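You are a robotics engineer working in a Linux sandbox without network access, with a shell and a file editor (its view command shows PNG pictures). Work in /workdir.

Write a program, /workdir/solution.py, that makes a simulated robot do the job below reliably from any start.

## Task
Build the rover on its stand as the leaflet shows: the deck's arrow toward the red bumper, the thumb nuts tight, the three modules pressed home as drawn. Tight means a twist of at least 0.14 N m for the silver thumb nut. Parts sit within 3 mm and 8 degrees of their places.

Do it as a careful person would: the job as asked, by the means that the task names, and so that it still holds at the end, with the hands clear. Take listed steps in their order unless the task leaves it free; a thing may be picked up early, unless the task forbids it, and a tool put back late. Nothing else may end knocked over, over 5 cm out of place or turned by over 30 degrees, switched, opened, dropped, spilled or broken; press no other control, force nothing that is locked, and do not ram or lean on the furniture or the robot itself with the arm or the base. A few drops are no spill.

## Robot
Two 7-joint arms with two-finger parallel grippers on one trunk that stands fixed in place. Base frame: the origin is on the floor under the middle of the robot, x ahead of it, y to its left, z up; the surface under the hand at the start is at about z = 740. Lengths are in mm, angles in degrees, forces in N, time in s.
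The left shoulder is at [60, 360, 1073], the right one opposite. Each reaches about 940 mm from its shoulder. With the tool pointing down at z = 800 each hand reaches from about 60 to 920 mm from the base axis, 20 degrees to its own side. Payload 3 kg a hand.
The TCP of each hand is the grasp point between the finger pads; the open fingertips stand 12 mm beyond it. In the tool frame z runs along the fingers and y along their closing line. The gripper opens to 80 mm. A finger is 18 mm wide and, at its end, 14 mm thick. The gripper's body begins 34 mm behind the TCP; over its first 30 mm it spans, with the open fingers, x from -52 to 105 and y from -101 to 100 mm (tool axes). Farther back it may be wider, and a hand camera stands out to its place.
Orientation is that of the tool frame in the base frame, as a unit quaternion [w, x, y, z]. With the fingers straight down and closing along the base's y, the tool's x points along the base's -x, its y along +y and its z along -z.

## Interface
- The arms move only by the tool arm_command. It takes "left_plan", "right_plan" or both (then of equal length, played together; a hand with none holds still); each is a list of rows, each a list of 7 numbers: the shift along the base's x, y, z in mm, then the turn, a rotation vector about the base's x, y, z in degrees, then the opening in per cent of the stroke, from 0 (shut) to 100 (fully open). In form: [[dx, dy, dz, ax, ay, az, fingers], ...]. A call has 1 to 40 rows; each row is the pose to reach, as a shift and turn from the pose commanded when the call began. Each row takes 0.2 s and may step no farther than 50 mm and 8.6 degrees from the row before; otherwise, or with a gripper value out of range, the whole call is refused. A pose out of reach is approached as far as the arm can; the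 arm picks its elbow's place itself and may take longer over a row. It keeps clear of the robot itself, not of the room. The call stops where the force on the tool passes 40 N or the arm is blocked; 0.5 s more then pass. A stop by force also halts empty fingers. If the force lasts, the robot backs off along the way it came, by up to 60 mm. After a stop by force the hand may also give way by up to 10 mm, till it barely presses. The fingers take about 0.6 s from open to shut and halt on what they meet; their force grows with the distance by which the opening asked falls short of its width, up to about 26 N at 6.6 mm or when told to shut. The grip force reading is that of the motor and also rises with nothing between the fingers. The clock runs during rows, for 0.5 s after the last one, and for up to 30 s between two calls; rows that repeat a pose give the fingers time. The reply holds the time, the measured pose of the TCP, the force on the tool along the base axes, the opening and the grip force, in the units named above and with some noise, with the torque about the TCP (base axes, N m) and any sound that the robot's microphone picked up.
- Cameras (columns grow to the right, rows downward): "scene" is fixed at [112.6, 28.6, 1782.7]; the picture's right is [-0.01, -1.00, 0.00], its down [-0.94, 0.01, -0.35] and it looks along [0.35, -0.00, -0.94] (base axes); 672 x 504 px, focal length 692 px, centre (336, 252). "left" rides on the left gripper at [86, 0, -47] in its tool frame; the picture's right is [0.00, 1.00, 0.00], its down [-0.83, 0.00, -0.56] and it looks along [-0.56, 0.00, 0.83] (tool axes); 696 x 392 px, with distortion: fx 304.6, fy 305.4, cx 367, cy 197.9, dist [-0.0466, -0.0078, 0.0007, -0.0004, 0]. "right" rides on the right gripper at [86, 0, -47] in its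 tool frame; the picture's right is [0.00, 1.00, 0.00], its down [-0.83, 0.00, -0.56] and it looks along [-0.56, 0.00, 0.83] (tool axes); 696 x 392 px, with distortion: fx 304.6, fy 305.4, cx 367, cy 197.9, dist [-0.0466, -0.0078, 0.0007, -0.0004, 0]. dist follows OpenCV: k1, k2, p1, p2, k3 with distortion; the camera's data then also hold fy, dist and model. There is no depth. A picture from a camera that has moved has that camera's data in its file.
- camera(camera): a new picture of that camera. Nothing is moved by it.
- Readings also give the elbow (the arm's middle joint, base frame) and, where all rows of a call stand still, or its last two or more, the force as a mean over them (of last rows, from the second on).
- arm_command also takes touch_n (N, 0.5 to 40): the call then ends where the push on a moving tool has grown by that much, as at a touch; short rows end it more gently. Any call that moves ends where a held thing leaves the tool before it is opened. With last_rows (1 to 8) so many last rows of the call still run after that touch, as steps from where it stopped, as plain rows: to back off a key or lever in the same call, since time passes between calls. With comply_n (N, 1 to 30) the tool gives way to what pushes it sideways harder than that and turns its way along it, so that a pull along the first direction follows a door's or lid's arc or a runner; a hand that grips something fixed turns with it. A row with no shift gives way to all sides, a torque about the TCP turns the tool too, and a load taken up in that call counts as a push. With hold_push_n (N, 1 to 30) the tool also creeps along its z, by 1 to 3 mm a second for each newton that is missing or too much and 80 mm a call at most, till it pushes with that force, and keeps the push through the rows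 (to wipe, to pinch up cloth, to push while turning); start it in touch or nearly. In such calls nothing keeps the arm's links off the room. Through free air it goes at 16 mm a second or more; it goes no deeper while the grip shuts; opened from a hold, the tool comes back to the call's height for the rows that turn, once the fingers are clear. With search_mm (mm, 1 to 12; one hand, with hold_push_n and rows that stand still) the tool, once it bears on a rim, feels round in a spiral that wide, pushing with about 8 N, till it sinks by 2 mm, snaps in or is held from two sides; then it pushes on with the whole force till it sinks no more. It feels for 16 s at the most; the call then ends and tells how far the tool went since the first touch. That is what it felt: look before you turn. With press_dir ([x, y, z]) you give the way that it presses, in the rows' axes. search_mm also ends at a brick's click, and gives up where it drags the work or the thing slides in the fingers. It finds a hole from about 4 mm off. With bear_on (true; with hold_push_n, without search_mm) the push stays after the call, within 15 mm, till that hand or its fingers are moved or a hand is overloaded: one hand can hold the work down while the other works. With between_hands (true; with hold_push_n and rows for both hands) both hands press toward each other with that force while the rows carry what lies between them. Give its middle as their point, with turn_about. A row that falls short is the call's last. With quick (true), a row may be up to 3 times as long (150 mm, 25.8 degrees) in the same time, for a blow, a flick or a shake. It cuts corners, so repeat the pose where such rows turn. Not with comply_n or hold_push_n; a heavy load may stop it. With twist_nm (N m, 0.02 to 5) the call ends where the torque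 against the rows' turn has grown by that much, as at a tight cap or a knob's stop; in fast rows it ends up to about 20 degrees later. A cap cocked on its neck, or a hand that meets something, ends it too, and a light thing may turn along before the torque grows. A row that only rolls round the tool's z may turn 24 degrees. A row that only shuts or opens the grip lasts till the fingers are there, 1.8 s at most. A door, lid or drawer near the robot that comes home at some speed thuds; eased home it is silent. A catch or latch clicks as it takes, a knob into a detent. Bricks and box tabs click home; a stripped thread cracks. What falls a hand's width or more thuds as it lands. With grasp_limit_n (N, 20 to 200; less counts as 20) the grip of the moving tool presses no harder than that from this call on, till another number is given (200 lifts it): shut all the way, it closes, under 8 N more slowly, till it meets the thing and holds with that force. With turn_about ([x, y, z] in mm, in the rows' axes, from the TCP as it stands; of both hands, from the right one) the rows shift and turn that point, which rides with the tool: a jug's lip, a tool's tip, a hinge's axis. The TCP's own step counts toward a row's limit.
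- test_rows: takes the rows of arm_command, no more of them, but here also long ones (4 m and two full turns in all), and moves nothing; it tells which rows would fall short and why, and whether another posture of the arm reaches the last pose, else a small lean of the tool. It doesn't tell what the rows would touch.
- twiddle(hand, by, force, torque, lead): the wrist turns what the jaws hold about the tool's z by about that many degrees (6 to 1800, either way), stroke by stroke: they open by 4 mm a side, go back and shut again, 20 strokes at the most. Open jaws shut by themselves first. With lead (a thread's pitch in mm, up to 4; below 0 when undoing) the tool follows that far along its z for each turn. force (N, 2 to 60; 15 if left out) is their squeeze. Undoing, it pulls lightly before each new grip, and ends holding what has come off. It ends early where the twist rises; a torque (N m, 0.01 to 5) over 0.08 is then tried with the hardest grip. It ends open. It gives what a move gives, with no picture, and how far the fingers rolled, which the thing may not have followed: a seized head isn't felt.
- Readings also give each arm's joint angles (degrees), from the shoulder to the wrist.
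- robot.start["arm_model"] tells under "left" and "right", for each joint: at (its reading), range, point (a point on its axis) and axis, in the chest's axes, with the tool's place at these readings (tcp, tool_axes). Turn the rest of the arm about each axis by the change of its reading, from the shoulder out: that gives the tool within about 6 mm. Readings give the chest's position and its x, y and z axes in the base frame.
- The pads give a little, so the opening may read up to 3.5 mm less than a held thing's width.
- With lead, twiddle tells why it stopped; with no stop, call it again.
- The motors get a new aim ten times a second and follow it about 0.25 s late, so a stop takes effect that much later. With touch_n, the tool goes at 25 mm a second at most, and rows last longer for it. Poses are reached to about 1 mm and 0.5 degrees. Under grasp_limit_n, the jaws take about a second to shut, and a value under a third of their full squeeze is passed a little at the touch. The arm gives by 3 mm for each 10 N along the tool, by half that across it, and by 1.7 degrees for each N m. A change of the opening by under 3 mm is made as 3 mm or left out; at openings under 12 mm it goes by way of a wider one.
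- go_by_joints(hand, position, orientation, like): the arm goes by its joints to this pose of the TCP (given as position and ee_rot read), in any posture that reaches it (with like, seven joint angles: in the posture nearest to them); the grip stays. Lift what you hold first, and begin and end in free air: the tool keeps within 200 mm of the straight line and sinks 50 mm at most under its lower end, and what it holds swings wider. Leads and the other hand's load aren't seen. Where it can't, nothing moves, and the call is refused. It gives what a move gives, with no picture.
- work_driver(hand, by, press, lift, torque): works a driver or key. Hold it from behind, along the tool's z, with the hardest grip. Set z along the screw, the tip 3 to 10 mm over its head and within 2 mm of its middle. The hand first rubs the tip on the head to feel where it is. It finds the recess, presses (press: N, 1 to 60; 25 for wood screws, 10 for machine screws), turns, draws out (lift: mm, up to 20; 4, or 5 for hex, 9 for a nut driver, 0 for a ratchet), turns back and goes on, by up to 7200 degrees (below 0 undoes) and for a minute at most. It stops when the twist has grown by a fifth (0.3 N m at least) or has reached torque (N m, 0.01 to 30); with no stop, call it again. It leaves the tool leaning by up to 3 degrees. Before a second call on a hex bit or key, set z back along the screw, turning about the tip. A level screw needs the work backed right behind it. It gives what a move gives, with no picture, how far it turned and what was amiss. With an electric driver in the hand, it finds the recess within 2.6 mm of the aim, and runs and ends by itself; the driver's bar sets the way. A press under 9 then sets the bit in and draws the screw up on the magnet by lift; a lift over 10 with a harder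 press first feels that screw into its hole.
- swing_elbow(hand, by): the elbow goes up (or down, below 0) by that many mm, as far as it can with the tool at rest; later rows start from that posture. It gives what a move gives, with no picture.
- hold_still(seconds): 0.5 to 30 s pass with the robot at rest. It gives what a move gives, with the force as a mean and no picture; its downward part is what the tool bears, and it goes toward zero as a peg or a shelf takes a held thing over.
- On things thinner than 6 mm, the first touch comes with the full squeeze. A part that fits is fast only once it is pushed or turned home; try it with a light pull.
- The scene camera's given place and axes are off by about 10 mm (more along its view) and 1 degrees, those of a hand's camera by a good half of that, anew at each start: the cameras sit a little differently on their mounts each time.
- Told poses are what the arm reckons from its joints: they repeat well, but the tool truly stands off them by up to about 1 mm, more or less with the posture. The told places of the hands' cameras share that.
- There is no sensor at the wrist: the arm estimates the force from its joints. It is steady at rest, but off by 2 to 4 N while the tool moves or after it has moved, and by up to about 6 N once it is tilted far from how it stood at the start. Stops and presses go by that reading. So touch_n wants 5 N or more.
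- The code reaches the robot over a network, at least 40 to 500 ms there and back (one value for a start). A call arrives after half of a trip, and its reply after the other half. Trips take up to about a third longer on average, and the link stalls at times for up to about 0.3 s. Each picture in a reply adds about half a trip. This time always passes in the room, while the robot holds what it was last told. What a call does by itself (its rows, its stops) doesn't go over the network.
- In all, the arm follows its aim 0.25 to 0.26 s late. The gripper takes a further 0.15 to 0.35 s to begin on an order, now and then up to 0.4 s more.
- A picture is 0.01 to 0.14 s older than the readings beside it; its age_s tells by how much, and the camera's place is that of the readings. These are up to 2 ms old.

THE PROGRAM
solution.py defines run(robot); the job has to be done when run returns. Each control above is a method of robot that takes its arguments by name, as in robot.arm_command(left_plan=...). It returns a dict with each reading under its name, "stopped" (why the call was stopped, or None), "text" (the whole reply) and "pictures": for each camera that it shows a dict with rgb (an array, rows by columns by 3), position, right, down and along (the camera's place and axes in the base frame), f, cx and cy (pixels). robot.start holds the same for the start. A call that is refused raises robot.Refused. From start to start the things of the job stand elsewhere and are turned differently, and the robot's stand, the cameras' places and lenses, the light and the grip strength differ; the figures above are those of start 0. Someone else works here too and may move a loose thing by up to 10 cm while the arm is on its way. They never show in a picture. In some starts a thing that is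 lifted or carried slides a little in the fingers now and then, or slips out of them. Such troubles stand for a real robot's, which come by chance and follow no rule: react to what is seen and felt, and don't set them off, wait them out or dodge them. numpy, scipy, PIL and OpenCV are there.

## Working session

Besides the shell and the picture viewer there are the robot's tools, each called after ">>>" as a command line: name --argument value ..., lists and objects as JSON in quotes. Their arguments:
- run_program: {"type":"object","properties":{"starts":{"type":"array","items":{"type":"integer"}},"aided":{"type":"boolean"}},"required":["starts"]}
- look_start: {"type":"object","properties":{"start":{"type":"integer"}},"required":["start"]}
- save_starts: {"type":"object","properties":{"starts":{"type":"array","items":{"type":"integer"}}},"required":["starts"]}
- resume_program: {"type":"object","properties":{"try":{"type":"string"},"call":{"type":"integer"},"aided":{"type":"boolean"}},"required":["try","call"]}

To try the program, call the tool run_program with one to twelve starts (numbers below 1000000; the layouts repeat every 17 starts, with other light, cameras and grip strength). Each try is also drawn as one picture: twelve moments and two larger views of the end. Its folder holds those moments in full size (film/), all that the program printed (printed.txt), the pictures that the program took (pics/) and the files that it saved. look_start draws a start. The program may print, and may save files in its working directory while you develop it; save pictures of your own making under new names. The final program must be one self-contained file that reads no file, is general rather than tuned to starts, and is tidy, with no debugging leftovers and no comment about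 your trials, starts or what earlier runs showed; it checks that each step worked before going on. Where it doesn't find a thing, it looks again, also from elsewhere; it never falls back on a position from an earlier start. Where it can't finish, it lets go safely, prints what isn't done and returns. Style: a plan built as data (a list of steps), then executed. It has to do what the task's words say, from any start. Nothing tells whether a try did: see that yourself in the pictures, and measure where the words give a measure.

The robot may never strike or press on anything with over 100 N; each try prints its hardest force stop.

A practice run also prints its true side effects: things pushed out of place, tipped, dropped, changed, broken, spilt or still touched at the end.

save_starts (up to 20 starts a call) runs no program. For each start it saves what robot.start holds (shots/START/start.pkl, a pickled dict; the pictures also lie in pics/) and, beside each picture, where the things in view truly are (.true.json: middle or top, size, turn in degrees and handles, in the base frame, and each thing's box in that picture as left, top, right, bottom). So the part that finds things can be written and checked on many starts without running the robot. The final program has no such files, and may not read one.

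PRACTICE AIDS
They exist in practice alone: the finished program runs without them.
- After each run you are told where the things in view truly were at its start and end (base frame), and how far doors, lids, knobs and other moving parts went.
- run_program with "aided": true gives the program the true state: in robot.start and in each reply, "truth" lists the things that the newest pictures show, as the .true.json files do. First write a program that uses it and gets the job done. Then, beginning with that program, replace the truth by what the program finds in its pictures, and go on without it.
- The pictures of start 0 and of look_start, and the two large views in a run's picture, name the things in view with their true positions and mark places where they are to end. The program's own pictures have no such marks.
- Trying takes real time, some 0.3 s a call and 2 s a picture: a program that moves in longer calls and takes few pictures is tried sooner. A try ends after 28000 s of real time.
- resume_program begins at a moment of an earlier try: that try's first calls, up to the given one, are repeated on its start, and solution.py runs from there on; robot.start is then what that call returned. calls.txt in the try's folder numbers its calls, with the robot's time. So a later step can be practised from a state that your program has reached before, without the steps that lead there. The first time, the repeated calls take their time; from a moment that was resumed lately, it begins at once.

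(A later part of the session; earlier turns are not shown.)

```bash
cd /workdir && cat dev/src/a_geom.py dev/src/b_kit.py
```

```text
"""Builds the rover kit on its stand with two arms and their hand cameras.

Lengths are in mm and angles in degrees; a pose is a 4 x 4 matrix.
"""
import itertools
from collections import namedtuple
from functools import cached_property

import cv2
import numpy as np
from scipy import ndimage
from scipy.optimize import least_squares
from scipy.spatial.transform import Rotation

# ---------------------------------------------------------------- geometry

X, Y, Z = np.eye(3)


def unit(v):
    v = np.asarray(v, float)
    return v / np.maximum(np.linalg.norm(v, axis=-1, keepdims=True), 1e-9)


def length(v):
    return np.linalg.norm(v, axis=-1)


def angle(a, b):
    return np.degrees(np.arccos(np.clip(np.sum(unit(a) * unit(b), -1), -1, 1)))


def turn(vector):
    return Rotation.from_rotvec(vector, degrees=True).as_matrix()


def turn_vector(matrix):
    return Rotation.from_matrix(matrix).as_rotvec(degrees=True)


def turn_onto(a, b):
    """The shortest turn that takes direction a to direction b."""
    axis = np.cross(a, b)
    if length(axis) < 1e-6:
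        axis = np.cross(a, X if abs(a[0]) < 0.9 else Y)
    return turn(unit(axis) * angle(a, b))


def pose(at=(0, 0, 0), axes=np.eye(3)):
    matrix = np.eye(4)
    matrix[:3, :3], matrix[:3, 3] = axes, at
    return matrix


def nudge(six):
    return pose(six[:3], turn(six[3:]))


def inverse(p):
    return pose(-p[:3, 3] @ p[:3, :3], p[:3, :3].T)


def moved(p, shift):
    return pose(p[:3, 3] + shift, p[:3, :3])


def outward(p, points):
    return np.asarray(points, float) @ p[:3, :3].T + p[:3, 3]


def inward(p, points):
    return (np.asarray(points, float) - p[:3, 3]) @ p[:3, :3]


def difference(a, b):
    """The shift and turn, in the outer axes, that take pose a to pose b."""
    return np.r_[b[:3, 3] - a[:3, 3], turn_vector(b[:3, :3] @ a[:3, :3].T)]


def stepped(p, six):
    return pose(p[:3, 3] + six[:3], turn(six[3:]) @ p[:3, :3])


def apart(a, b):
    six = difference(a, b)
    return length(six[:3]), length(six[3:])


def directions(count):
    """Evenly spread unit vectors."""
    k = np.arange(count) + 0.5
    z, around = 1 - 2 * k / count, np.pi * (1 + 5 ** 0.5) * k
    return np.c_[np.sqrt(1 - z * z) * np.cos(around), np.sqrt(1 - z * z) * np.sin(around), z]


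# ---------------------------------------------------------------- shapes

PALE, WHITE, METAL, DARK, BLUE, YELLOW, GREEN, RED, ORANGE, MIXED = range(10)
COLOURS = np.array([(150, 150, 145), (190, 190, 190), (160, 160, 160), (30, 30, 30), (25, 40, 150),
                    (190, 165, 15), (25, 130, 45), (170, 30, 20), (215, 130, 15), (80, 50, 50)], float)
Solid = namedtuple("Solid", "paint centre half axis")


def box(paint, size, at):
    return Solid(paint, np.array(at, float), np.array(size, float) / 2, -1)


def rod(paint, diameter, long, at, axis=2):
    half = np.full(3, diameter / 2)
    half[axis] = long / 2
    return Solid(paint, np.array(at, float), half, axis)


def walls(paint, inner, thick, high, at):
    """Four walls round a rectangle; at is the middle of their foot."""
    (wide, deep), centre = inner, np.add(at, (0, 0, high / 2))
    return ([box(paint, (thick, deep + 2 * thick, high), centre + s * X * (wide + thick) / 2) for s in (-1, 1)]
            + [box(paint, (wide, thick, high), centre + s * Y * (deep + thick) / 2) for s in (-1, 1)])


def spaced(half, step):
    count = max(1, int(round(2 * half / step)))
    return (2 * np.arange(count) + 1) / count - 1


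def ring(solid, step):
    """Unit vectors round a rod, and the tangents there."""
    count = max(12, int(2 * np.pi * solid.half[solid.axis - 1] / step))
    a = 2 * np.pi * np.arange(count)[:, None] / count
    u, v = np.eye(3)[solid.axis - 2], np.eye(3)[solid.axis - 1]
    return np.cos(a) * u + np.sin(a) * v, np.cos(a) * v - np.sin(a) * u


class Shape:
    """A rigid thing made of boxes and rods, with sample points on its edges and faces."""

    def __init__(self, solids, step=2.0):
        self.solids, self.step = solids, step
        self.paint, self.centre, self.half, self.axis = map(np.array, zip(*solids))
        self.low, self.high = (self.centre - self.half).min(0), (self.centre + self.half).max(0)
        self.middle, self.radius = (self.low + self.high) / 2, length(self.high - self.low) / 2

    def cast(self, origin, rays):
        """How far each unit ray goes till it meets the shape, and the paint there."""
        rays = np.where(abs(rays) < 1e-9, 1e-9, rays)
        origin = np.broadcast_to(origin, rays.shape)
        depth, paint = np.full(len(rays), np.inf), np.full(len(rays), PALE)
        for solid in self.solids:
            o = origin - solid.centre
            near = np.flatnonzero(np.sum(o * o, 1) - np.sum(o * rays, 1) ** 2 < solid.half @ solid.half)
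            if not len(near):
                continue
            o, d = o[near], rays[near]
            enter, leave = -o / d - solid.half / abs(d), -o / d + solid.half / abs(d)
            if solid.axis >= 0:
                flat = np.arange(3) != solid.axis
                a, b = np.sum(d[:, flat] ** 2, 1), np.sum(o[:, flat] * d[:, flat], 1)
                square = b * b - a * (np.sum(o[:, flat] ** 2, 1) - solid.half[solid.axis - 1] ** 2)
                root = np.sign(square) * np.sqrt(abs(square))
                enter[:, flat], leave[:, flat] = ((-b - root) / a)[:, None], ((-b + root) / a)[:, None]
            enter, leave = enter.max(1), leave.min(1)
            hit = (enter < leave) & (leave > 0) & (enter < depth[near])
            depth[near[hit]], paint[near[hit]] = enter[hit], solid.paint
        return depth, paint

    def distance(self, points):
        """Signed distance of points from the surface."""
        best = np.full(len(points), np.inf)
        for solid in self.solids:
            p = points - solid.centre
            if solid.axis < 0:
                q = abs(p) - solid.half
            else:
                k = solid.axis
                q = np.c_[np.hypot(p[:, k - 1], p[:, k - 2]) - solid.half[k - 1], abs(p[:, k]) - solid.half[k]]
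            best = np.minimum(best, length(np.maximum(q, 0)) + np.minimum(q.max(1), 0))
        return best

    @cached_property
    def edges(self):
        """Points, tangents, normals (only on a rod's flank, which is an edge where seen grazing), solids."""
        rows = []
        for i, solid in enumerate(self.solids):
            found = []
            if solid.axis < 0:
                for k, s, t in itertools.product(range(3), (-1, 1), (-1, 1)):
                    along, u, v = np.eye(3)[k], np.eye(3)[k - 1], np.eye(3)[k - 2]
                    if solid.half[k] > 0.9:
                        found += [(a * along + s * u + t * v, along, 0 * X) for a in spaced(solid.half[k], self.step)]
            else:
                along = np.eye(3)[solid.axis]
                for s in (-1, 1):
                    found += [(r + s * along, t, 0 * X) for r, t in zip(*ring(solid, self.step))]
                if solid.half[solid.axis] > 0.9:
                    flank = ring(solid, solid.half[solid.axis - 1] * 0.17)[0]
                    found += [(r + a * along, along, r) for r in flank for a in spaced(solid.half[solid.axis], self.step)]
            rows += [(solid.centre + u * solid.half, t, n, i) for u, t, n in found]
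        points, tangents, normals, index = map(np.array, zip(*rows))
        bare = self.distance(points) > -0.01
        return points[bare], tangents[bare], normals[bare], index[bare]

    def faces(self, step):
        """Points, normals, areas and paints on the bare surface."""
        rows = []
        for solid in self.solids:
            for k, s in itertools.product(range(3) if solid.axis < 0 else [solid.axis], (-1, 1)):
                normal, u, v = s * np.eye(3)[k], np.eye(3)[k - 1], np.eye(3)[k - 2]
                us, vs = spaced(solid.half[k - 1], step), spaced(solid.half[k - 2], step)
                area = 4 * solid.half[k - 1] * solid.half[k - 2] / len(us) / len(vs)
                rows += [(solid.centre + (normal + a * u + b * v) * solid.half, normal, area, solid.paint)
                         for a in us for b in vs if solid.axis < 0 or a * a + b * b < 1]
            if solid.axis >= 0:
                k = solid.axis
                around, along = ring(solid, step)[0], spaced(solid.half[k], step)
                area = 4 * np.pi * solid.half[k - 1] * solid.half[k] / len(around) / len(along)
                rows += [(solid.centre + (r + a * np.eye(3)[k]) * solid.half, r, area, solid.paint)
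                         for r in around for a in along]
        points, normals, areas, paints = map(np.array, zip(*rows))
        bare = self.distance(points + 0.02 * normals) > 0
        return points[bare], normals[bare], areas[bare], paints[bare]


# ---------------------------------------------------------------- the kit
# The kit's frame lies on the table under the middle of the chassis: x toward the bumper, z up.

TABLE_HEIGHT = 740
MAT_TOP, PLATE_TOP, DECK_TOP, STUD_TOP = 8, 42, 69, 81
CORNERS = [(-1, 1), (1, 1), (-1, -1), (1, -1)]
STUDS = [(40 * a, 36 * b) for a, b in CORNERS]
POCKETS = [(84 * a, 26 * b) for a, b in CORNERS]
BLOCKS = [(x, y) for x in (-280, -190) for y in (17.5, -92.5)]
HOLDERS = {"driver": (222, -95, 32), "controller": (285, -95, 47), "sonar": (342, -95, 21.6)}
DECK_ON_RAILS = (255, 20, 23)

BENCH = Shape([box(PALE, (1400, 700, 30), (0, 137, -15)), box(PALE, (780, 280, 8), (0, -55, 4))], step=6)
FIXTURES = Shape(
    [box(PALE, (232, 92, 3), (0, 0, 40.5)), box(DARK, (130, 70, 31), (0, 0, 23.5)),
     box(RED, (10, 79, 9), (120, 0, 42)), box(YELLOW, (85, 14, 0.1), (328, -183, MAT_TOP))]
    + [wall for x, y in POCKETS for wall in walls(DARK, (41.1, 35.1), 2, 6.2, (x, y, PLATE_TOP))]
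    + walls(DARK, (37.1, 71.1), 2, 6.2, (0, 0, PLATE_TOP))
    + [rod(METAL, 4.5, 38, (x, y, PLATE_TOP + 19)) for x, y in STUDS]
    + [box(DARK, (35.8, 29.8, 22), (x, y, MAT_TOP + 11)) for x, y in BLOCKS]
    + [rod(DARK, 4.2, 6, (10 + 45 * k, -100, MAT_TOP + 3)) for k in range(4)]
    + [wall for x, y, long in HOLDERS.values() for wall in walls(DARK, (6.2, long - 6), 3, 10, (x, y, MAT_TOP))],
    step=3)

DRIVE = Shape([box(BLUE, (40, 34, 20), (0, 0, -0.7)), box(MIXED, (30, 16, 0.1), (0, -2, 9.3)),
               rod(DARK, 59.2, 9.6, (0, 28, 0), 1), rod(YELLOW, 49.2, 10, (0, 28, 0), 1)])
BATTERY = Shape([box(GREEN, (36, 70, 19), (0, 0, 0))] + [box(WHITE, (14.1, 60.2, 0.1), (x, 0, 9.5)) for x in (-8, 8)])
SPACER = Shape([rod(WHITE, 12.1, 23.8, (0, 0, 0)), rod(DARK, 5.4, 23.9, (0, 0, 0))], step=1.2)
NUT = Shape([rod(METAL, 21.4, 9, (0, 0, 1.5)), rod(METAL, 12.5, 3, (0, 0, -4.5)), rod(DARK, 5.4, 12.1, (0, 0, 0))],
            step=1.5)
DECK = Shape([box(ORANGE, (199.4, 85.6, 3), (0, 0, -1.5)), box(DARK, (19.5, 21.5, 29.6), (0, 0, 14.8)),
              box(DARK, (9, 18.6, 39), (0, 0, 19.5)), box(DARK, (9, 44, 9), (78, 0, 4.5)),
              box(DARK, (9, 28.8, 9), (-78, 0, 4.5))] + [rod(MIXED, 6, 0.1, (x, y, 0)) for x, y in STUDS], step=3)
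DRIVER = Shape([box(RED, (34, 40, 0.1), (0, 0, 0)), box(PALE, (34, 40, 1.5), (0, 0, -0.8)),
                box(RED, (34, 40, 0.1), (0, 0, -1.6)), box(DARK, (5.5, 25, 8), (0, 0, -5.6)),
                box(DARK, (15.6, 15.6, 9), (0, 3.1, 4.5))] + [rod(METAL, 6, 6.8, (x, -9, 3.4)) for x in (-12.5, 12.5)])
CONTROLLER = Shape([box(DARK, (21, 51, 1.4), (0, 0, -0.7)), box(DARK, (5.5, 40.4, 8), (0, 0, -5.4)),
                    box(METAL, (7.6, 6, 2.6), (0, 24.3, 1.3))])
SONAR = Shape([box(WHITE, (12, 46, 22), (0, 0, 0)), box(DARK, (5.5, 14.6, 8), (0, 0, -15))]
              + [rod(METAL, 16, 6, (9, y, 0), 0) for y in (-13, 13)]
              + [rod(DARK, 13.4, 0.1, (12, y, 0), 0) for y in (-13, 13)])
```

```bash
cd /workdir && cat dev/src/c_view.py dev/src/f_arm.py dev/x_survey.py
```

```text
# ---------------------------------------------------------------- pictures

def ramp(value, zero, one):
    return np.clip((value - zero) / (one - zero), 0, 1)


def sample(image, uv, smooth=cv2.INTER_LINEAR):
    """Values of an image at a table of pixel places."""
    return cv2.remap(image, uv.astype(np.float32), None, smooth, borderMode=cv2.BORDER_REPLICATE)


class View:
    """A picture of a hand camera, with the camera's pose corrected by that hand's calibration."""

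    def __init__(self, picture, side, opening, correction):
        self.rgb, self.side, self.opening = picture["rgb"], side, opening
        self.size = np.array(self.rgb.shape[1::-1])
        self.focal = np.array([picture["f"], picture.get("fy", picture["f"])])
        self.principal = np.array([picture["cx"], picture["cy"]])
        self.dist = np.array(picture.get("dist", np.zeros(5)), float)
        axes = Rotation.from_matrix(np.c_[picture["right"], picture["down"], picture["along"]])
        self.told = pose(picture["position"], axes.as_matrix())
        self.pose = self.told @ correction

    @property
    def eye(self):
        return self.pose[:3, 3]

    def project(self, points):
        c = inward(self.pose, points)
        depth = np.maximum(c[..., 2], 1)
        x, y = c[..., 0] / depth, c[..., 1] / depth
        k1, k2, p1, p2, k3 = self.dist
        r2 = np.minimum(x * x + y * y, 3.2)
        gain = 1 + r2 * (k1 + r2 * (k2 + r2 * k3)) + np.clip(2 * p1 * y + 2 * p2 * x, -0.1, 0.1)
        return np.stack([x * gain + p2 * r2, y * gain + p1 * r2], -1) * self.focal + self.principal

    def rays(self, uv):
        """Unit rays of pixels, in the camera's axes."""
        matrix = np.r_[np.c_[np.diag(self.focal), self.principal], [Z]]
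        flat = cv2.undistortPointsIter(np.array(uv, float).reshape(-1, 1, 2), matrix, self.dist, None, None,
                                       (cv2.TERM_CRITERIA_COUNT, 20, 0)).reshape(-1, 2)
        return unit(np.c_[flat, np.ones(len(flat))])

    def inside(self, uv, border=5):
        return ((uv > border) & (uv < self.size - 1 - border)).all(-1)

    @cached_property
    def balanced(self):
        """The picture scaled so that its pale parts are the grey of PALE."""
        image = self.rgb.astype(np.float32)
        pixels = image[::4, ::4].reshape(-1, 3)
        bright = pixels.max(1)
        pale = (pixels.min(1) > 0.5 * bright) & (bright > 0.5 * np.percentile(bright, 80))
        return image * (150 / np.median(pixels[pale] if pale.any() else pixels + 1, axis=0))

    @cached_property
    def paints(self):
        """For each paint, how well each pixel agrees with it, from 0 to 1."""
        hue, colour, bright = cv2.split(cv2.cvtColor(cv2.GaussianBlur(self.balanced, (0, 0), 0.7), cv2.COLOR_RGB2HSV))
        vivid = ramp(colour * bright, 18, 36)

        def tint(middle, wide, least):
            return ramp(abs((hue - middle + 180) % 360 - 180), wide + 4, wide - 4) * vivid * ramp(colour, least, least + 0.15)

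        maps = {BLUE: tint(238, 28, 0.2), YELLOW: tint(56, 13, 0.4), GREEN: tint(135, 35, 0.25),
                RED: tint(358, 20, 0.3), ORANGE: tint(31, 12, 0.25)}
        plain = 1 - np.max(list(maps.values()), axis=0)
        maps[DARK] = ramp(bright, 100, 60) * plain
        maps[PALE] = maps[WHITE] = maps[METAL] = plain - maps[DARK]
        maps[MIXED] = np.maximum(1 - maps[PALE], 0.5)
        return np.array([maps[k] for k in sorted(maps)], np.float16)


def nearest(maps, layers, uv):
    """Values of a stack of maps at the nearest pixels."""
    high, wide = maps.shape[1:]
    cols, rows = np.clip(uv[..., 0] + 0.5, 0, wide - 1).astype(int), np.clip(uv[..., 1] + 0.5, 0, high - 1).astype(int)
    return maps.ravel()[(layers * high + rows) * wide + cols].astype(np.float32)


def locate_kit(views):
    """The kit's rough pose, by sliding its pattern of colours over a map of the table, and how well it fits."""
    cell, reach = 4, 460
    xs, ys = np.arange(100 - reach, 950 + reach, cell), np.arange(-600 - reach, 600 + reach, cell)
    grid = np.stack([*np.meshgrid(xs, ys, indexing="ij"), np.zeros((len(xs), len(ys)))], -1)
    tops = [(p + at, n, a, c) for shape, at in ((FIXTURES, 0), (DECK, DECK_ON_RAILS)) for p, n, a, c in [shape.faces(3)]]
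    points, normals, areas, paints = (np.concatenate(column) for column in zip(*tops))
    layers = []
    for paint, low, high in ((ORANGE, 20, 25), (RED, 40, 50), (DARK, 45, 50), (DARK, 15, 31)):
        chosen = (paints == paint) & (normals[:, 2] > 0.5) & (points[:, 2] > low) & (points[:, 2] < high)
        total, count = 0, 1e-3
        for view in views:
            uv = view.project(grid + Z * (TABLE_HEIGHT + points[chosen, 2].mean()))
            total, count = total + view.inside(uv) * nearest(view.paints, paint, uv), count + view.inside(uv)
        seen = (total / count).astype(np.float32)
        contrast = cv2.GaussianBlur(seen, (0, 0), 1.2) - cv2.GaussianBlur(seen, (0, 0), 16 if paint == ORANGE else 6)
        layers.append((contrast, points[chosen], areas[chosen] / areas[chosen].sum()))
    bins = [np.arange(-reach, reach + 2 * cell, cell) - cell / 2] * 2
    best = (-np.inf, None)
    for yaw in range(-180, 180, 3):
        axes = turn(yaw * Z)
        score = sum(cv2.matchTemplate(contrast, np.histogram2d(*(p @ axes.T)[:, :2].T, bins, weights=w)[0].astype(np.float32),
                                      cv2.TM_CCORR) for contrast, p, w in layers)
        i, j = np.unravel_index(score.argmax(), score.shape)
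        if score[i, j] > best[0]:
            best = (score[i, j], pose((xs[i] + reach, ys[j] + reach, TABLE_HEIGHT), axes))
    return best[1], best[0]


# ---------------------------------------------------------------- the arms

DOWN = np.diag([-1.0, 1.0, -1.0])
STROKE = 80


def tool_axes(yaw, lean=0):
    """Fingers down; the camera looks toward yaw, and more steeply as lean grows."""
    return turn(yaw * Z) @ turn(lean * Y) @ DOWN


def lean_and_yaw(axes):
    lean = turn_onto(-Z, axes[:, 2])
    flat = lean.T @ axes @ DOWN
    return turn_vector(lean), np.degrees(np.arctan2(flat[1, 0], flat[0, 0]))


def glide(start, end, step=45.0, degrees=7.5, rounds=0):
    """Poses along a straight line; rounds adds whole turns about the vertical."""
    (lean0, yaw0), (lean1, yaw1) = lean_and_yaw(start[:3, :3]), lean_and_yaw(end[:3, :3])
    swing = (yaw1 - yaw0 + 180) % 360 - 180 + 360 * rounds
    shift = end[:3, 3] - start[:3, 3]
    count = int(np.ceil(max(1e-3, length(shift) / step, np.hypot(swing, 1.3 * length(lean1 - lean0)) / degrees)))
    return [pose(start[:3, 3] + s * shift, turn(lean0 + s * (lean1 - lean0)) @ tool_axes(yaw0 + s * swing))
            for s in np.arange(1, count + 1) / count]

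import pickle,time
class A:
    def __init__(s,robot,h):
        s.r=robot; s.h=h; s.read(robot.start); s.aim=s.tool
    def read(s,r):
        s.last=r; s.tool=pose(r[s.h+'_position'],Rotation.from_quat(r[s.h+'_ee_rot'],scalar_first=True).as_matrix())
    def rows(s,ps): return [[*map(float,difference(s.aim,p)),100] for p in ps]
    def go(s,P,hold=1,**k):
        ps=glide(s.aim,P)
        while ps:
            c,ps=ps[:20],ps[20:]
            s.read(s.r.arm_command(**{s.h+'_plan':s.rows(c+[c[-1]]*hold)},**k)); s.aim=c[-1]
            if s.last['stopped'] or apart(s.aim,s.tool)[0]>3:
                print('short',s.h,apart(s.aim,s.tool),s.last['stopped'],s.last[s.h+'_joint angles'],[l for l in s.last['text'].split('\n') if not l.startswith(('left_','right_','chest','time_s'))]); s.aim=s.tool; break
    def snap(s):
        p=s.r.camera(camera=s.h)['pictures'][s.h]; LOG.append(dict(pic=p,hand=s.h,aim=s.aim,read={k:v for k,v in s.last.items() if k!='pictures'})); return View(p,s.h,80,np.eye(4))
LOG=[]
def run(robot):
    t0=time.time()
    arms={h:A(robot,h) for h in ('left','right')}; vs=[]
    for h,s in (('left',1),('right',-1)):
        arms[h].go(pose((500,s*220,1120),tool_axes(0,25)))
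    vs=[a.snap() for a in arms.values()]
    t=time.time(); K,sc=locate_kit(vs); print('kit',K[:3,3],turn_vector(K[:3,:3]),sc,time.time()-t)
    for h,s in (('left',-1),('right',1)):
        a=arms[h]; o=arms['right' if h=='left' else 'left']; o.go(pose((400,s*450,1100),tool_axes(0)))
        for x,y,yaw,lean,d in [(50,-130,0,28,230),(200,-130,0,20,230),(350,-130,0,28,230),(370,70,0,28,240),(220,80,0,32,240),(60,80,0,28,240),(0,40,80,5,240),(150,-110,90,5,220),(280,30,100,5,230),(390,-60,-70,5,230),(250,40,-80,5,230),(120,-100,-70,0,220)]:
            R=K[:3,:3]@tool_axes(90+s*yaw,lean); cam=outward(K,(s*x,y,15))-d*R@np.array([-.5623,0,.8269])
            a.go(pose(cam-R@np.array([86,0,-48.]),R)); a.snap()
    print('survey real',time.time()-t0)
    a=arms['right']; P=pose((450,-200,950),tool_axes(-80)); a.go(P,hold=0); e=[difference(P,a.tool)]
    for i in range(3): a.read(robot.hold_still(seconds=.5)); e.append(difference(P,a.tool))
    for d in ((.5,0,0),(0,.5,0),(0,0,.5)):
        P=moved(P,d); a.go(P,hold=0); e.append(difference(P,a.tool))
    print('settle\n',np.round(e,1))
    t=time.time(); r=robot.test_rows(right_plan=[[100,0,0,0,0,90,100],[200,300,-100,0,0,170,100],[500,300,-100,0,0,170,100]]); print(r,time.time()-t)
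    t=time.time(); r=robot.test_rows(right_plan=[[100,0,0,0,0,90,100]]); print(r,time.time()-t)
    try:
        t=time.time(); ts=a.last['time_s']; r=robot.arm_command(right_plan=[[0,0,0,0,0,23.5*i,100] for i in range(1,14)]); print('roll',r['stopped'],r['time_s']-ts,time.time()-t,r['right_position'],a.last['right_joint angles'],r['right_joint angles'])
    except robot.Refused as ex: print(ex)
    pickle.dump(dict(log=LOG,K=K,model=robot.start['arm_model']),open('survey.pkl','wb'))
```

```bash
cd /workdir && cat dev/fitdev.py dev/cal0.py dev/show.py
```

```text
exec(open('/workdir/dev/src/a_geom.py').read())
from geo import load0,crops,save,View
np.set_printoptions(precision=2,suppress=True,linewidth=170)
def finger_mask(v,uv):
    return (uv[:,1]>295)&((uv[:,0]<275)|(uv[:,0]>470))
def visible(shape,P,v,others=()):
    pts,tan,nor,idx=shape.edges; eye=v.T[:3,3]; e=inward(P,eye); ray=unit(pts-e)
    uv=v.proj(outward(P,pts))
    ok=(abs(np.sum(ray*nor,1))<0.088)&(abs(np.sum(ray*tan,1))<.95)&(uv>6).all(1)&(uv<[690,386]).all(1)&~finger_mask(v,uv)&(inward(v.T,outward(P,pts))[:,2]>30)&(length(pts-e)<300)
    k=np.flatnonzero(ok)
    if not len(k): return k,None,None
    side=unit(np.cross(ray[k],tan[k])); d=length(pts[k]-e); res=[]
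    for s in (0,-.35,.35):
        r=unit(pts[k]+s*side-e); dep,pa=shape.cast(e,r)
        for sh,Q in others:
            d2,p2=sh.cast(inward(Q,eye),r@P[:3,:3].T@Q[:3,:3]); pa=np.where(d2<dep,p2,pa); dep=np.minimum(dep,d2)
        res.append((dep,pa))
    a,b=res[1][1],res[2][1]
    ok=(res[0][0]>d-.8-4*length(nor[k]))&((a!=b)|(a==WHITE)|(a==METAL))
    return k[ok],side[ok]@P[:3,:3].T,np.c_[a,b][ok]
def match(v,W,side,pp,reach):
    uv=v.proj(W); eye=v.T[:3,3]
    t=unit(v.proj(W+.1*np.cross(unit(W-eye),side))-uv); n=np.c_[-t[:,1],t[:,0]]; n*=np.sign(np.sum(n*(v.proj(W+.1*side)-uv),1))[:,None]
    off=np.arange(-reach-1.5,reach+1.6,.5); img=v.rgb.astype(np.float32); prof=0
    for s in (-1,0,1):
        q=(uv[:,None]+off[None,:,None]*n[:,None]+s*t[:,None]).astype(np.float32); prof=prof+cv2.remap(img,q[...,0],q[...,1],cv2.INTER_CUBIC,borderMode=cv2.BORDER_REPLICATE)/3
    g=(prof[:,3:]+prof[:,2:-1]-prof[:,1:-2]-prof[:,:-3])/2; off=(off[3:]+off[:-3])/2
    want=unit(COLOURS[pp[:,1]]-COLOURS[pp[:,0]]); known=pp.max(1)>METAL
    r=np.where(known[:,None],np.einsum('ndc,nc->nd',g,want),length(g))
    peak=(r[:,1:-1]>=r[:,2:])&(r[:,1:-1]>r[:,:-2]); sc=np.where(peak,r[:,1:-1],0)*np.exp(-.5*(off[1:-1]/reach*1.3)**2)
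    j=sc.argmax(1)+1; i=np.arange(len(W)); a,b,c=r[i,j-1],r[i,j],r[i,j+1]
    d=off[j]+.25*(a-c)/np.minimum(a-2*b+c,-1e-6); w=np.clip((b-4)/20,0,1)*(sc.max(1)>0); d=np.where(w>0,d,0)
    return uv+d[:,None]*n,n,w
def fit(build,dims,P,vs,free=None,reaches=(5,3,2,2),others=(),lock=(),prior=.3):
    free=list(dims) if free is None else free; dims=dict(dims); d0=np.array([dims[k] for k in free])
    for reach in reaches:
        sh=Shape(build(**dims)); data=[]
        for v in vs:
            k,side,pp=visible(sh,P,v,others)
            if len(k)<5: continue
            pts,_,_,idx=sh.edges; tg,n,w=match(v,outward(P,pts[k]),side,pp,reach)
            data.append((v,idx[k],(pts[k]-sh.centre[idx[k]])/sh.half[idx[k]],tg,n,w))
        def res(x):
            s=Shape(build(**{**dims,**dict(zip(free,x[6:]))})); Q=stepped(P,x[:6])
            return np.concatenate([np.sum((v.proj(outward(Q,s.centre[i]+u*s.half[i]))-tg)*n,1)*np.sqrt(w) for v,i,u,tg,n,w in data]+[(x[6:]-d0)*prior*.1]+[x[list(lock)]*30]*300)
        x0=np.r_[np.zeros(6),[dims[k] for k in free]]
        o=least_squares(res,x0,loss='cauchy',f_scale=reach/4,max_nfev=12); P=stepped(P,o.x[:6]); dims.update(zip(free,o.x[6:]))
    print('views',len(data),'n',len(o.fun),'med',np.median(abs(o.fun)).round(3),'at',P[:3,3],'euler',Rotation.from_matrix(P[:3,:3]).as_euler('ZYX',degrees=True),{k:round(float(dims[k]),2) for k in free})
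    return Shape(build(**dims)),P
def drawer(sh,P,others=()):
    def draw(im,v,M):
        k,_,_=visible(sh,P,v,others)
        for q in v.proj(outward(P,sh.edges[0][k]))@M[:,:2].T+M[:,2]: cv2.circle(im,tuple(np.round(q).astype(int).tolist()),1,(255,255,0),-1)
    return draw
from geo import *
np.set_printoptions(precision=3,suppress=True,linewidth=150)
for s in (0,1,2,3,4,17,1000):
    d=pickle.load(open(f'../shots/{s}/start.pkl','rb'))
    for h in ('left','right'):
        p=d['pictures'][h]; M=np.linalg.inv(toolT(d,h))@camT(p); print(s,h,M[:3,3],M[:3,2],p['f'],p['fy'],p['cx'],p['cy'],p['dist'],p['rgb'].shape,d[h+'_position'],d['chest position'])
sift=cv2.SIFT_create(contrastThreshold=0.02,enable_precise_upscale=True)
for h in 'lr':
    vs=[View(f) for f in sorted(glob.glob(f'../runs/004_start0/{h}[0-9]*.pkl'))]
    for v in vs:
        k,v.des=sift.detectAndCompute(cv2.cvtColor(v.rgb,cv2.COLOR_RGB2GRAY),None); v.uv=np.array([a.pt for a in k])
    I=[];J=[];A=[];Bv=[]
    for i in range(len(vs)):
        for j in range(i):
            for m,n in cv2.BFMatcher().knnMatch(vs[i].des,vs[j].des,k=2):
                if m.distance<0.75*n.distance: I.append(i);J.append(j);A.append(vs[i].uv[m.queryIdx]);Bv.append(vs[j].uv[m.trainIdx])
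    I,J,A,Bv=map(np.array,(I,J,A,Bv)); K0=vs[0].K.copy()
    ok=np.linalg.norm(A-Bv,axis=1)>3; I,J,A,Bv=I[ok],J[ok],A[ok],Bv[ok]
    def res(x,mode):
        vs[0].K=K0.copy()
        if mode>=1: vs[0].K[0,0]+=x[6]; vs[0].K[1,1]+=x[6]; vs[0].K[:2,2]+=x[7:9]
        Ts=np.array([v.told@V(x[:6])@(V(x[9+6*k:15+6*k]) if mode==2 else np.eye(4)) for k,v in enumerate(vs)])
        a=np.einsum('nij,nj->ni',Ts[I,:3,:3],vs[0].rays(A)); b=np.einsum('nij,nj->ni',Ts[J,:3,:3],vs[0].rays(Bv)); t=Ts[J,:3,3]-Ts[I,:3,3]
        na=np.cross(t,a); nb=np.cross(t,b)
        r=305*(na*b).sum(1)/np.sqrt((na**2).sum(1)+(nb**2).sum(1))
        if mode==2: r=np.r_[r,(x[9:].reshape(-1,6)*[1,1,1,5,5,5]).ravel()*.5]
        return r
    x=least_squares(res,np.zeros(6),args=(0,),loss='cauchy',f_scale=2).x
    ok=abs(res(x,0))<3; print(h,len(ok),ok.sum()); I,J,A,Bv=I[ok],J[ok],A[ok],Bv[ok]
    for mode,n in ((0,6),(1,9),(2,9+6*len(vs))):
        y=least_squares(res,np.r_[x,np.zeros(n-6)],args=(mode,),loss='soft_l1',f_scale=.4).x
        print(mode,y[:9],np.median(abs(res(y,mode))))
    print(y[9:].reshape(-1,6).std(0))
    pickle.dump({v.name:v.told@V(x[:6]) for v in vs}|{'x':x},open(f'cal_{h}.pkl','wb'))
import sys,pickle,cv2,numpy as np
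# usage: show.py out scale cols rot files...
out,scale,cols,rot=sys.argv[1],float(sys.argv[2]),int(sys.argv[3]),int(sys.argv[4])
ims=[]
for f in sys.argv[5:]:
    crop=None
    if ':' in f: f,c=f.split(':'); crop=[int(x) for x in c.split(',')]
    im=pickle.load(open(f,'rb'))['pic']['rgb'][...,::-1].copy() if f.endswith('pkl') else cv2.imread(f)
    if crop: im=im[crop[1]:crop[3],crop[0]:crop[2]]
    if rot: im=im[::-1,::-1]
    im=cv2.resize(im,None,fx=scale,fy=scale,interpolation=cv2.INTER_CUBIC if scale>1 else cv2.INTER_AREA)
    cv2.putText(im,f.split('/')[-1][:-4],(4,14),0,.5,(255,255,0),1)
    ims.append(im)
h=max(i.shape[0] for i in ims); w=max(i.shape[1] for i in ims)
W=np.zeros((h*((len(ims)+cols-1)//cols),w*cols,3),np.uint8)
for k,i in enumerate(ims): W[h*(k//cols):h*(k//cols)+i.shape[0],w*(k%cols):w*(k%cols)+i.shape[1]]=i
cv2.imwrite('/workdir/v/'+out+'.jpg',W,[1,93])
```

```bash
cd /workdir; for s in 17 1 2 3; do echo "== $s"; cut -c1-420 runs/007_start$s/printed.txt; done; for s in 4 5 6 7 8; do echo "== $s"; grep -E "^(kit|short)" runs/007_start$s/printed.txt | cut -c1-330; done
```

```text
== 17
kit [556. -80. 740.] [  0.   0. -90.] 1.4513298 3.5223920345306396
survey real 61.3107271194458
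settle
 [[-0.1 -0.6 -0.7  0.1  0.1 -0. ]
 [ 0.1 -0.6 -0.5 -0.   0.2 -0. ]
 [ 0.1 -0.6 -0.5 -0.   0.2 -0. ]
 [ 0.1 -0.6 -0.5 -0.   0.2 -0. ]
 [-0.4 -0.6 -0.5 -0.   0.2 -0. ]
 [-0.4 -1.1 -0.5 -0.   0.2 -0. ]
 [-0.1 -0.3 -0.2 -0.   0.2 -0. ]]
{'stopped': None, 'text': 'right hand would fall short: row 3 (row 3: the arm is stretched; short by 228.0 mm and 0.0 degrees; no clear posture reaches the last pose from here)', 'right hand would fall short': 'row 3 (row 3: the arm is stretched; short by 228.0 mm and 0.0 degrees; no clear posture reaches the last pose from here)', 'truth': [{'name': 'wheel drive', 'centre': [543.0, 297.0, 768.0], 'size': [60.0, 50.0
{'stopped': None, 'text': 'every row is in reach', 'every row is in reach': '', 'truth': [{'name': 'wheel drive', 'centre': [543.0, 297.0, 768.0], 'size': [60.0, 50.0, 60.0], 'yaw': -74.0, 'tilt': 26, 'foot_top_z': [731.0, 806.0]}, {'name': 'wheel drive', 'centre': [450.0, 284.0, 768.0], 'size': [60.0, 50.0, 60.0], 'yaw': -122.0, 'tilt': 26, 'foot_top_z': [731.0, 806.0]}, {'name': 'wheel drive', 'centre': [660.0, 140
roll None 4.400000000000006 1.6156725883483887 [450.3, -199.7, 950.4] [14.7, -10.5, 7.8, 150.4, 2.2, 40.1, 100.7] [46.0, -11.4, -24.3, 150.4, -7.1, 40.2, -198.5]
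== 1
kit [456.  80. 740.] [  0.   0. -90.] 1.3684756 3.8655292987823486
survey real 50.58590650558472
settle
 [[-0.3  1.   0.1  0.   0.   0.1]
 [-0.3  1.1  0.1  0.   0.   0.1]
 [-0.3  1.1  0.1  0.   0.   0.1]
 [-0.3  1.1  0.1  0.   0.   0.1]
 [-0.5  0.   0.1  0.   0.   0.1]
 [-0.5 -0.6  0.1  0.   0.   0.1]
 [-0.5 -0.6 -0.4  0.   0.   0.1]]
{'stopped': None, 'text': 'right hand would fall short: row 3 (row 3: the arm is stretched; short by 227.0 mm and 0.0 degrees; no clear posture reaches the last pose from here)', 'right hand would fall short': 'row 3 (row 3: the arm is stretched; short by 227.0 mm and 0.0 degrees; no clear posture reaches the last pose from here)', 'truth': [{'name': 'wheel drive', 'centre': [355.0, 272.0, 781.0], 'size': [60.0, 50.0
{'stopped': None, 'text': 'every row is in reach', 'every row is in reach': '', 'truth': [{'name': 'wheel drive', 'centre': [355.0, 272.0, 781.0], 'size': [60.0, 50.0, 60.0], 'yaw': -90.0, 'tilt': 0, 'foot_top_z': [751.0, 811.0]}, {'name': 'wheel drive', 'centre': [301.0, 444.0, 768.0], 'size': [60.0, 50.0, 60.0], 'yaw': 50.0, 'tilt': 26, 'foot_top_z': [731.0, 806.0]}, {'name': 'wheel drive', 'centre': [402.0, 384.0,
roll stopped in row 10 (right hand): the arm was blocked (forearm on something outside); the commanded pose is now the measured one 3.200000000000003 1.7459285259246826 [450.7, -200.3, 950.2] [62.1, -13.6, -41.0, 150.2, -13.6, 40.9, 112.2] [90.3, -27.0, -69.9, 148.2, -35.7, 47.9, -58.3]
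== 2
kit [456.  32. 740.] [  0.   0. -90.] 1.2269392 3.8331737518310547
survey real 56.454383850097656
settle
 [[-0.6  0.2 -0.4 -0.   0.2  0.1]
 [-0.1  0.7 -0.4 -0.1  0.1 -0.2]
 [-0.1  0.7 -0.4 -0.1  0.1 -0.2]
 [-0.1  0.7 -0.4 -0.1  0.1 -0.2]
 [ 0.  -0.2 -0.5 -0.1  0.1 -0.2]
 [ 0.  -0.7 -0.5 -0.1  0.1 -0.2]
 [ 0.1 -0.6  0.1 -0.1  0.1 -0.2]]
{'stopped': None, 'text': 'right hand would fall short: row 3 (row 3: the arm is stretched; short by 227.0 mm and 0.0 degrees; no clear posture reaches the last pose from here)', 'right hand would fall short': 'row 3 (row 3: the arm is stretched; short by 227.0 mm and 0.0 degrees; no clear posture reaches the last pose from here)', 'truth': [{'name': 'wheel drive', 'centre': [288.0, 222.0, 768.0], 'size': [60.0, 50.0
{'stopped': None, 'text': 'every row is in reach', 'every row is in reach': '', 'truth': [{'name': 'wheel drive', 'centre': [288.0, 222.0, 768.0], 'size': [60.0, 50.0, 60.0], 'yaw': 58.0, 'tilt': 26, 'foot_top_z': [731.0, 806.0]}, {'name': 'wheel drive', 'centre': [422.0, 310.0, 768.0], 'size': [60.0, 50.0, 60.0], 'yaw': -11.0, 'tilt': 26, 'foot_top_z': [731.0, 806.0]}, {'name': 'wheel drive', 'centre': [352.0, 413.0
roll None 3.8999999999999915 1.5991013050079346 [450.3, -199.8, 950.3] [-3.2, -11.5, 26.2, 150.3, 7.9, 40.4, 96.7] [28.6, -10.5, -6.4, 150.5, -1.9, 40.0, -202.1]
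== 3
kit [660.  32. 740.] [  0.   0. -90.] 1.4801743 3.889662027359009
short left (np.float64(150.77491424420393), np.float64(4.094353362213652)) None [-1.7, 68.2, -3.9, 30.9, 1.9, 108.8, -3.9] ['left hand out of reach, approached as far as the arm can: row 1 (row 1: the arm is stretched; short by 38.0 mm and 1.0 degrees)', "left joints allow a turn about the tool's z of: [210.0, -120.0]"]
short left (np.float64(221.95064994939946), np.float64(0.3444099357937085)) None [3.7, 70.6, -1.7, 26.6, 3.1, 110.5, 3.1] ['left hand out of reach, approached as far as the arm can: row 3 (row 3: the arm is stretched; short by 45.0 mm and 0.0 degrees)', "left joints allow a turn about the tool's z of: [210.0, -120.0]"]
short right (np.float64(148.49620375606932), np.float64(3.87870117965274)) None [1.2, 68.8, 1.8, 29.7, -0.5, 109.5, 2.2] ['right hand out of reach, approached as far as the arm can: row 1 (row 1: the arm is stretched; short by 35.0 mm and 1.0 degrees)', "right joints allow a turn about the tool's z of: [120.0, -210.0]"]
short right (np.float64(274.4676037699528), np.float64(0.18759465735222508)) None [3.5, 72.5, 2.5, 23.0, -0.1, 112.3, 4.7] ['right hand out of reach, approached as far as the arm can: row 1 (row 1: the arm is stretched; short by 11.0 mm and 0.0 degrees)', "right joints allow a turn about the tool's z of: [110.0, -220.0]"]
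survey real 52.64656448364258
settle
 [[ 0.   0.2 -1.   0.2  0.  -0.2]
 [ 0.   0.5 -0.7 -0.1  0.1 -0.2]
 [ 0.   0.5 -0.7 -0.1  0.1 -0.2]
 [ 0.   0.5 -0.7 -0.1  0.1 -0.2]
 [-0.5  0.5 -0.7 -0.1  0.1 -0.2]
 [ 0.   0.3  0.  -0.1  0.1 -0.2]
 [ 0.   0.3 -0.4 -0.1  0.1 -0.2]]
{'stopped': None, 'text': 'right hand would fall short: row 3 (row 3: the arm is stretched; short by 227.0 mm and 0.0 degrees; no clear posture reaches the last pose from here)', 'right hand would fall short': 'row 3 (row 3: the arm is stretched; short by 227.0 mm and 0.0 degrees; no clear posture reaches the last pose from here)', 'truth': [{'name': 'wheel drive', 'centre': [555.0, 222.0, 781.0], 'size': [60.0, 50.0
{'stopped': None, 'text': 'every row is in reach', 'every row is in reach': '', 'truth': [{'name': 'wheel drive', 'centre': [555.0, 222.0, 781.0], 'size': [60.0, 50.0, 60.0], 'yaw': -91.0, 'tilt': 0, 'foot_top_z': [751.0, 811.0]}, {'name': 'wheel drive', 'centre': [536.0, 398.0, 768.0], 'size': [60.0, 50.0, 60.0], 'yaw': -26.0, 'tilt': 26, 'foot_top_z': [731.0, 806.0]}, {'name': 'wheel drive', 'centre': [616.0, 205.0
roll None 3.700000000000003 1.539231777191162 [450.8, -198.9, 950.5] [27.4, -10.3, -5.1, 150.3, -1.5, 40.1, 103.6] [61.2, -13.2, -39.9, 150.0, -12.9, 41.0, -193.8]
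== 4
kit [508.  84. 740.] [  0.   0. -90.] 1.6563618 3.5027220249176025
== 5
kit [608. -68. 740.] [  0.   0. -90.] 1.6648008 3.793498992919922
short left (np.float64(19.34586260273659), np.float64(0.6757873093478844)) None [12.5, 73.6, 4.3, 21.8, 3.9, 114.9, 15.5] ['left hand out of reach, approached as far as the arm can: row 4 (row 4: the arm is stretched; short by 20.0 mm and 1.0 degrees)', "left joints allow a turn about the tool's z of: [230.0, -100.0]"]
short left (np.float64(156.85911840009655), np.float64(2.6031695180888637)) None [13.5, 71.5, 6.0, 25.6, 3.0, 112.4, 17.3] ['left hand out of reach, approached as far as the arm can: row 1 (row 1: the arm is stretched; short by 23.0 mm and 0.0 degrees)', "left joints allow a turn about the tool's z of: [230.0, -100.0]"]
== 6
kit [552. -24. 740.] [  0.   0. -90.] 1.4973226 1.9893548488616943
== 7
kit [656.  32. 740.] [  0.   0. -90.] 1.648222 2.204090118408203
short left (np.float64(131.9932950622821), np.float64(3.62526611398697)) None [-1.5, 70.5, -0.2, 26.8, -0.8, 111.2, -1.8] ['left hand out of reach, approached as far as the arm can: row 1 (row 1: the arm is stretched; short by 19.0 mm and 1.0 degrees)', "left joints allow a turn about the tool's z of: [210.0, -120.0]"]
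short left (np.float64(218.77763813792055), np.float64(0.36853493554070965)) None [2.9, 69.3, 2.1, 28.9, -0.1, 110.0, 4.1] ['left hand out of reach, approached as far as the arm can: row 2 (row 2: the arm is stretched; short by 11.0 mm and 0.0 degrees)', "left joints allow a turn about the tool's z of: [220.0, -120.0]"]
short right (np.float64(132.69791876515475), np.float64(3.52917198942027)) None [2.4, 70.4, 1.4, 26.9, 0.5, 111.1, 3.3] ['right hand out of reach, approached as far as the arm can: row 1 (row 1: the arm is stretched; short by 19.0 mm and 1.0 degrees)', "right joints allow a turn about the tool's z of: [120.0, -220.0]"]
short right (np.float64(271.0041200351408), np.float64(0.5405066503647273)) None [3.8, 71.2, 1.6, 25.4, 1.0, 111.9, 5.0] ['right hand out of reach, approached as far as the arm can: row 1 (row 1: the arm is stretched; short by 21.0 mm and 0.0 degrees)', "right joints allow a turn about the tool's z of: [110.0, -220.0]"]
== 8
kit [500. -20. 740.] [  0.   0. -90.] 1.5966374 2.231170654296875
```

```bash
cd /workdir && python -c "
import pickle,pprint
d=pickle.load(open('runs/007_start17/survey.pkl','rb'))
pprint.pprint(d['model'],width=200)
r=d['log'][3]['read']
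print(r.keys())
print(r['text'][:1500])
pprint.pprint(r['truth'][:3],width=200)
"; ls runs/007_start17 runs/007_start17/film start0/pics shots/0/pics
```

```text
{'left': {'at': [18.4, 8.74, 5.13, 113.54, -0.93, 57.76, 23.99],
          'axis': [[0.0, 0.0, -1.0], [0.3157, 0.9489, 0.0], [-0.1441, 0.048, -0.9884], [0.3982, 0.9172, -0.0136], [-0.773, 0.3435, 0.5334], [0.4062, 0.9138, 0.0002], [-0.0002, -0.0001, 1.0]],
          'point': [[60.0, 360.0, 0.0], [60.0, 360.0, 0.0], [105.6, 344.8, 312.3], [180.3, 312.2, 299.8], [517.9, 163.7, 164.8], [517.9, 163.7, 164.8], [598.3, 127.9, 57.8]],
          'range': [[-164.0, 164.0], [-99.0, 99.0], [-164.0, 164.0], [6.0, 174.0], [-164.0, 164.0], [-33.0, 179.0], [-209.0, 119.0]],
          'slides': [False, False, False, False, False, False, False],
          'tcp': [598.3, 127.9, -42.2],
          'tool_axes': [[-1.0, -0.0004, -0.0002], [-0.0004, 1.0, 0.0001], [0.0002, 0.0001, -1.0]]},
 'right': {'at': [8.64, -15.38, 8.21, 134.67, 2.53, 60.6, 15.4],
           'axis': [[0.0, 0.0, 1.0], [-0.1502, 0.9887, 0.0], [-0.2623, -0.0398, 0.9642], [-0.2847, 0.9579, -0.0379], [0.8401, 0.2303, -0.4912], [-0.2641, 0.9645, 0.0005], [-0.0004, 0.0004, -1.0]],
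           'point': [[60.0, -360.0, 0.0], [60.0, -360.0, 0.0], [-22.9, -372.6, 304.7], [53.2, -349.1, 326.3], [413.9, -246.5, 209.5], [413.9, -246.5, 209.5], [498.7, -223.2, 102.5]],
           'range': [[-164.0, 164.0], [-99.0, 99.0], [-164.0, 164.0], [6.0, 174.0], [-164.0, 164.0], [-33.0, 179.0], [-209.0, 119.0]],
           'slides': [False, False, False, False, False, False, False],
           'tcp': [498.7, -223.2, 2.5],
           'tool_axes': [[-1.0, 0.0014, 0.0004], [0.0014, 1.0, 0.0004], [-0.0004, 0.0004, -1.0]]}}
dict_keys(['stopped', 'text', 'time_s', 'left_position', 'left_ee_rot', 'left_wrist_force', 'left_wrist_torque', 'left_opening', 'left_finger_force', 'left_joint angles', 'left_elbow', 'right_position', 'right_ee_rot', 'right_wrist_force', 'right_wrist_torque', 'right_opening', 'right_finger_force', 'right_joint angles', 'right_elbow', "left joints allow a turn about the tool's z of", 'chest position', 'chest axes', 'truth'])
time_s: 14.6
left_position: [433.6, 119.9, 903.0]
left_ee_rot: [-0.174, 0.0, 0.985, -0.001]
left_wrist_force: [2.1, 0.1, -0.2]
left_wrist_torque: [-0.06, 0.17, 0.09]
left_opening: 80.1
left_finger_force: 0.1
left_joint angles: [20.6, 7.1, 8.9, 134.9, 10.6, 56.2, 22.3]
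left_elbow: [167.9, 306.0, 1377.0]
right_position: [400.0, -449.8, 1099.9]
right_ee_rot: [0.0, 0.0, 1.0, 0.002]
right_wrist_force: [0.2, -1.3, -0.2]
right_wrist_torque: [0.1, -0.13, 0.19]
right_opening: 80.1
right_finger_force: 0.1
right_joint angles: [-4.1, -37.2, -9.4, 148.8, -6.0, 68.2, -9.4]
right_elbow: [-67.1, -363.8, 1374.0]
left joints allow a turn about the tool's z of: [230.0, -90.0]
chest position: [-0.1, 0.0, 1072.9]
chest axes: [[1.0, 0.0001, 0.0], [-0.0001, 1.0, 0.0], [0.0, 0.0, 1.0]]
[{'centre': [543.0, 297.0, 768.0], 'foot_top_z': [731.0, 806.0], 'name': 'wheel drive', 'size': [60.0, 50.0, 60.0], 'tilt': 26, 'yaw': -74.0},
 {'centre': [450.0, 284.0, 768.0], 'foot_top_z': [731.0, 806.0], 'name': 'wheel drive', 'size': [60.0, 50.0, 60.0], 'tilt': 26, 'yaw': -122.0},
 {'centre': [660.0, 140.0, 763.0], 'foot_top_z': [724.0, 802.0], 'name': 'wheel drive', 'size': [60.0, 50.0, 60.0], 'tilt': 36, 'yaw': -35.0}]
runs/007_start17:
calls.txt
film
film.png
pics
printed.txt
solution.py
survey.pkl

runs/007_start17/film:
00_0s.png
01_15s.png
02_20s.png
03_31s.png
04_40s.png
05_53s.png
06_58s.png
07_70s.png
08_75s.png
09_88s.png
10_93s.png
11_101s.png

shots/0/pics:
000_left.json
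000_left.png
000_left.true.json
000_right.json
000_right.png
000_right.true.json
000_scene.json
000_scene.png
000_scene.true.json

start0/pics:
000_left.json
000_left.png
000_right.json
000_right.png
000_scene.json
000_scene.png
```

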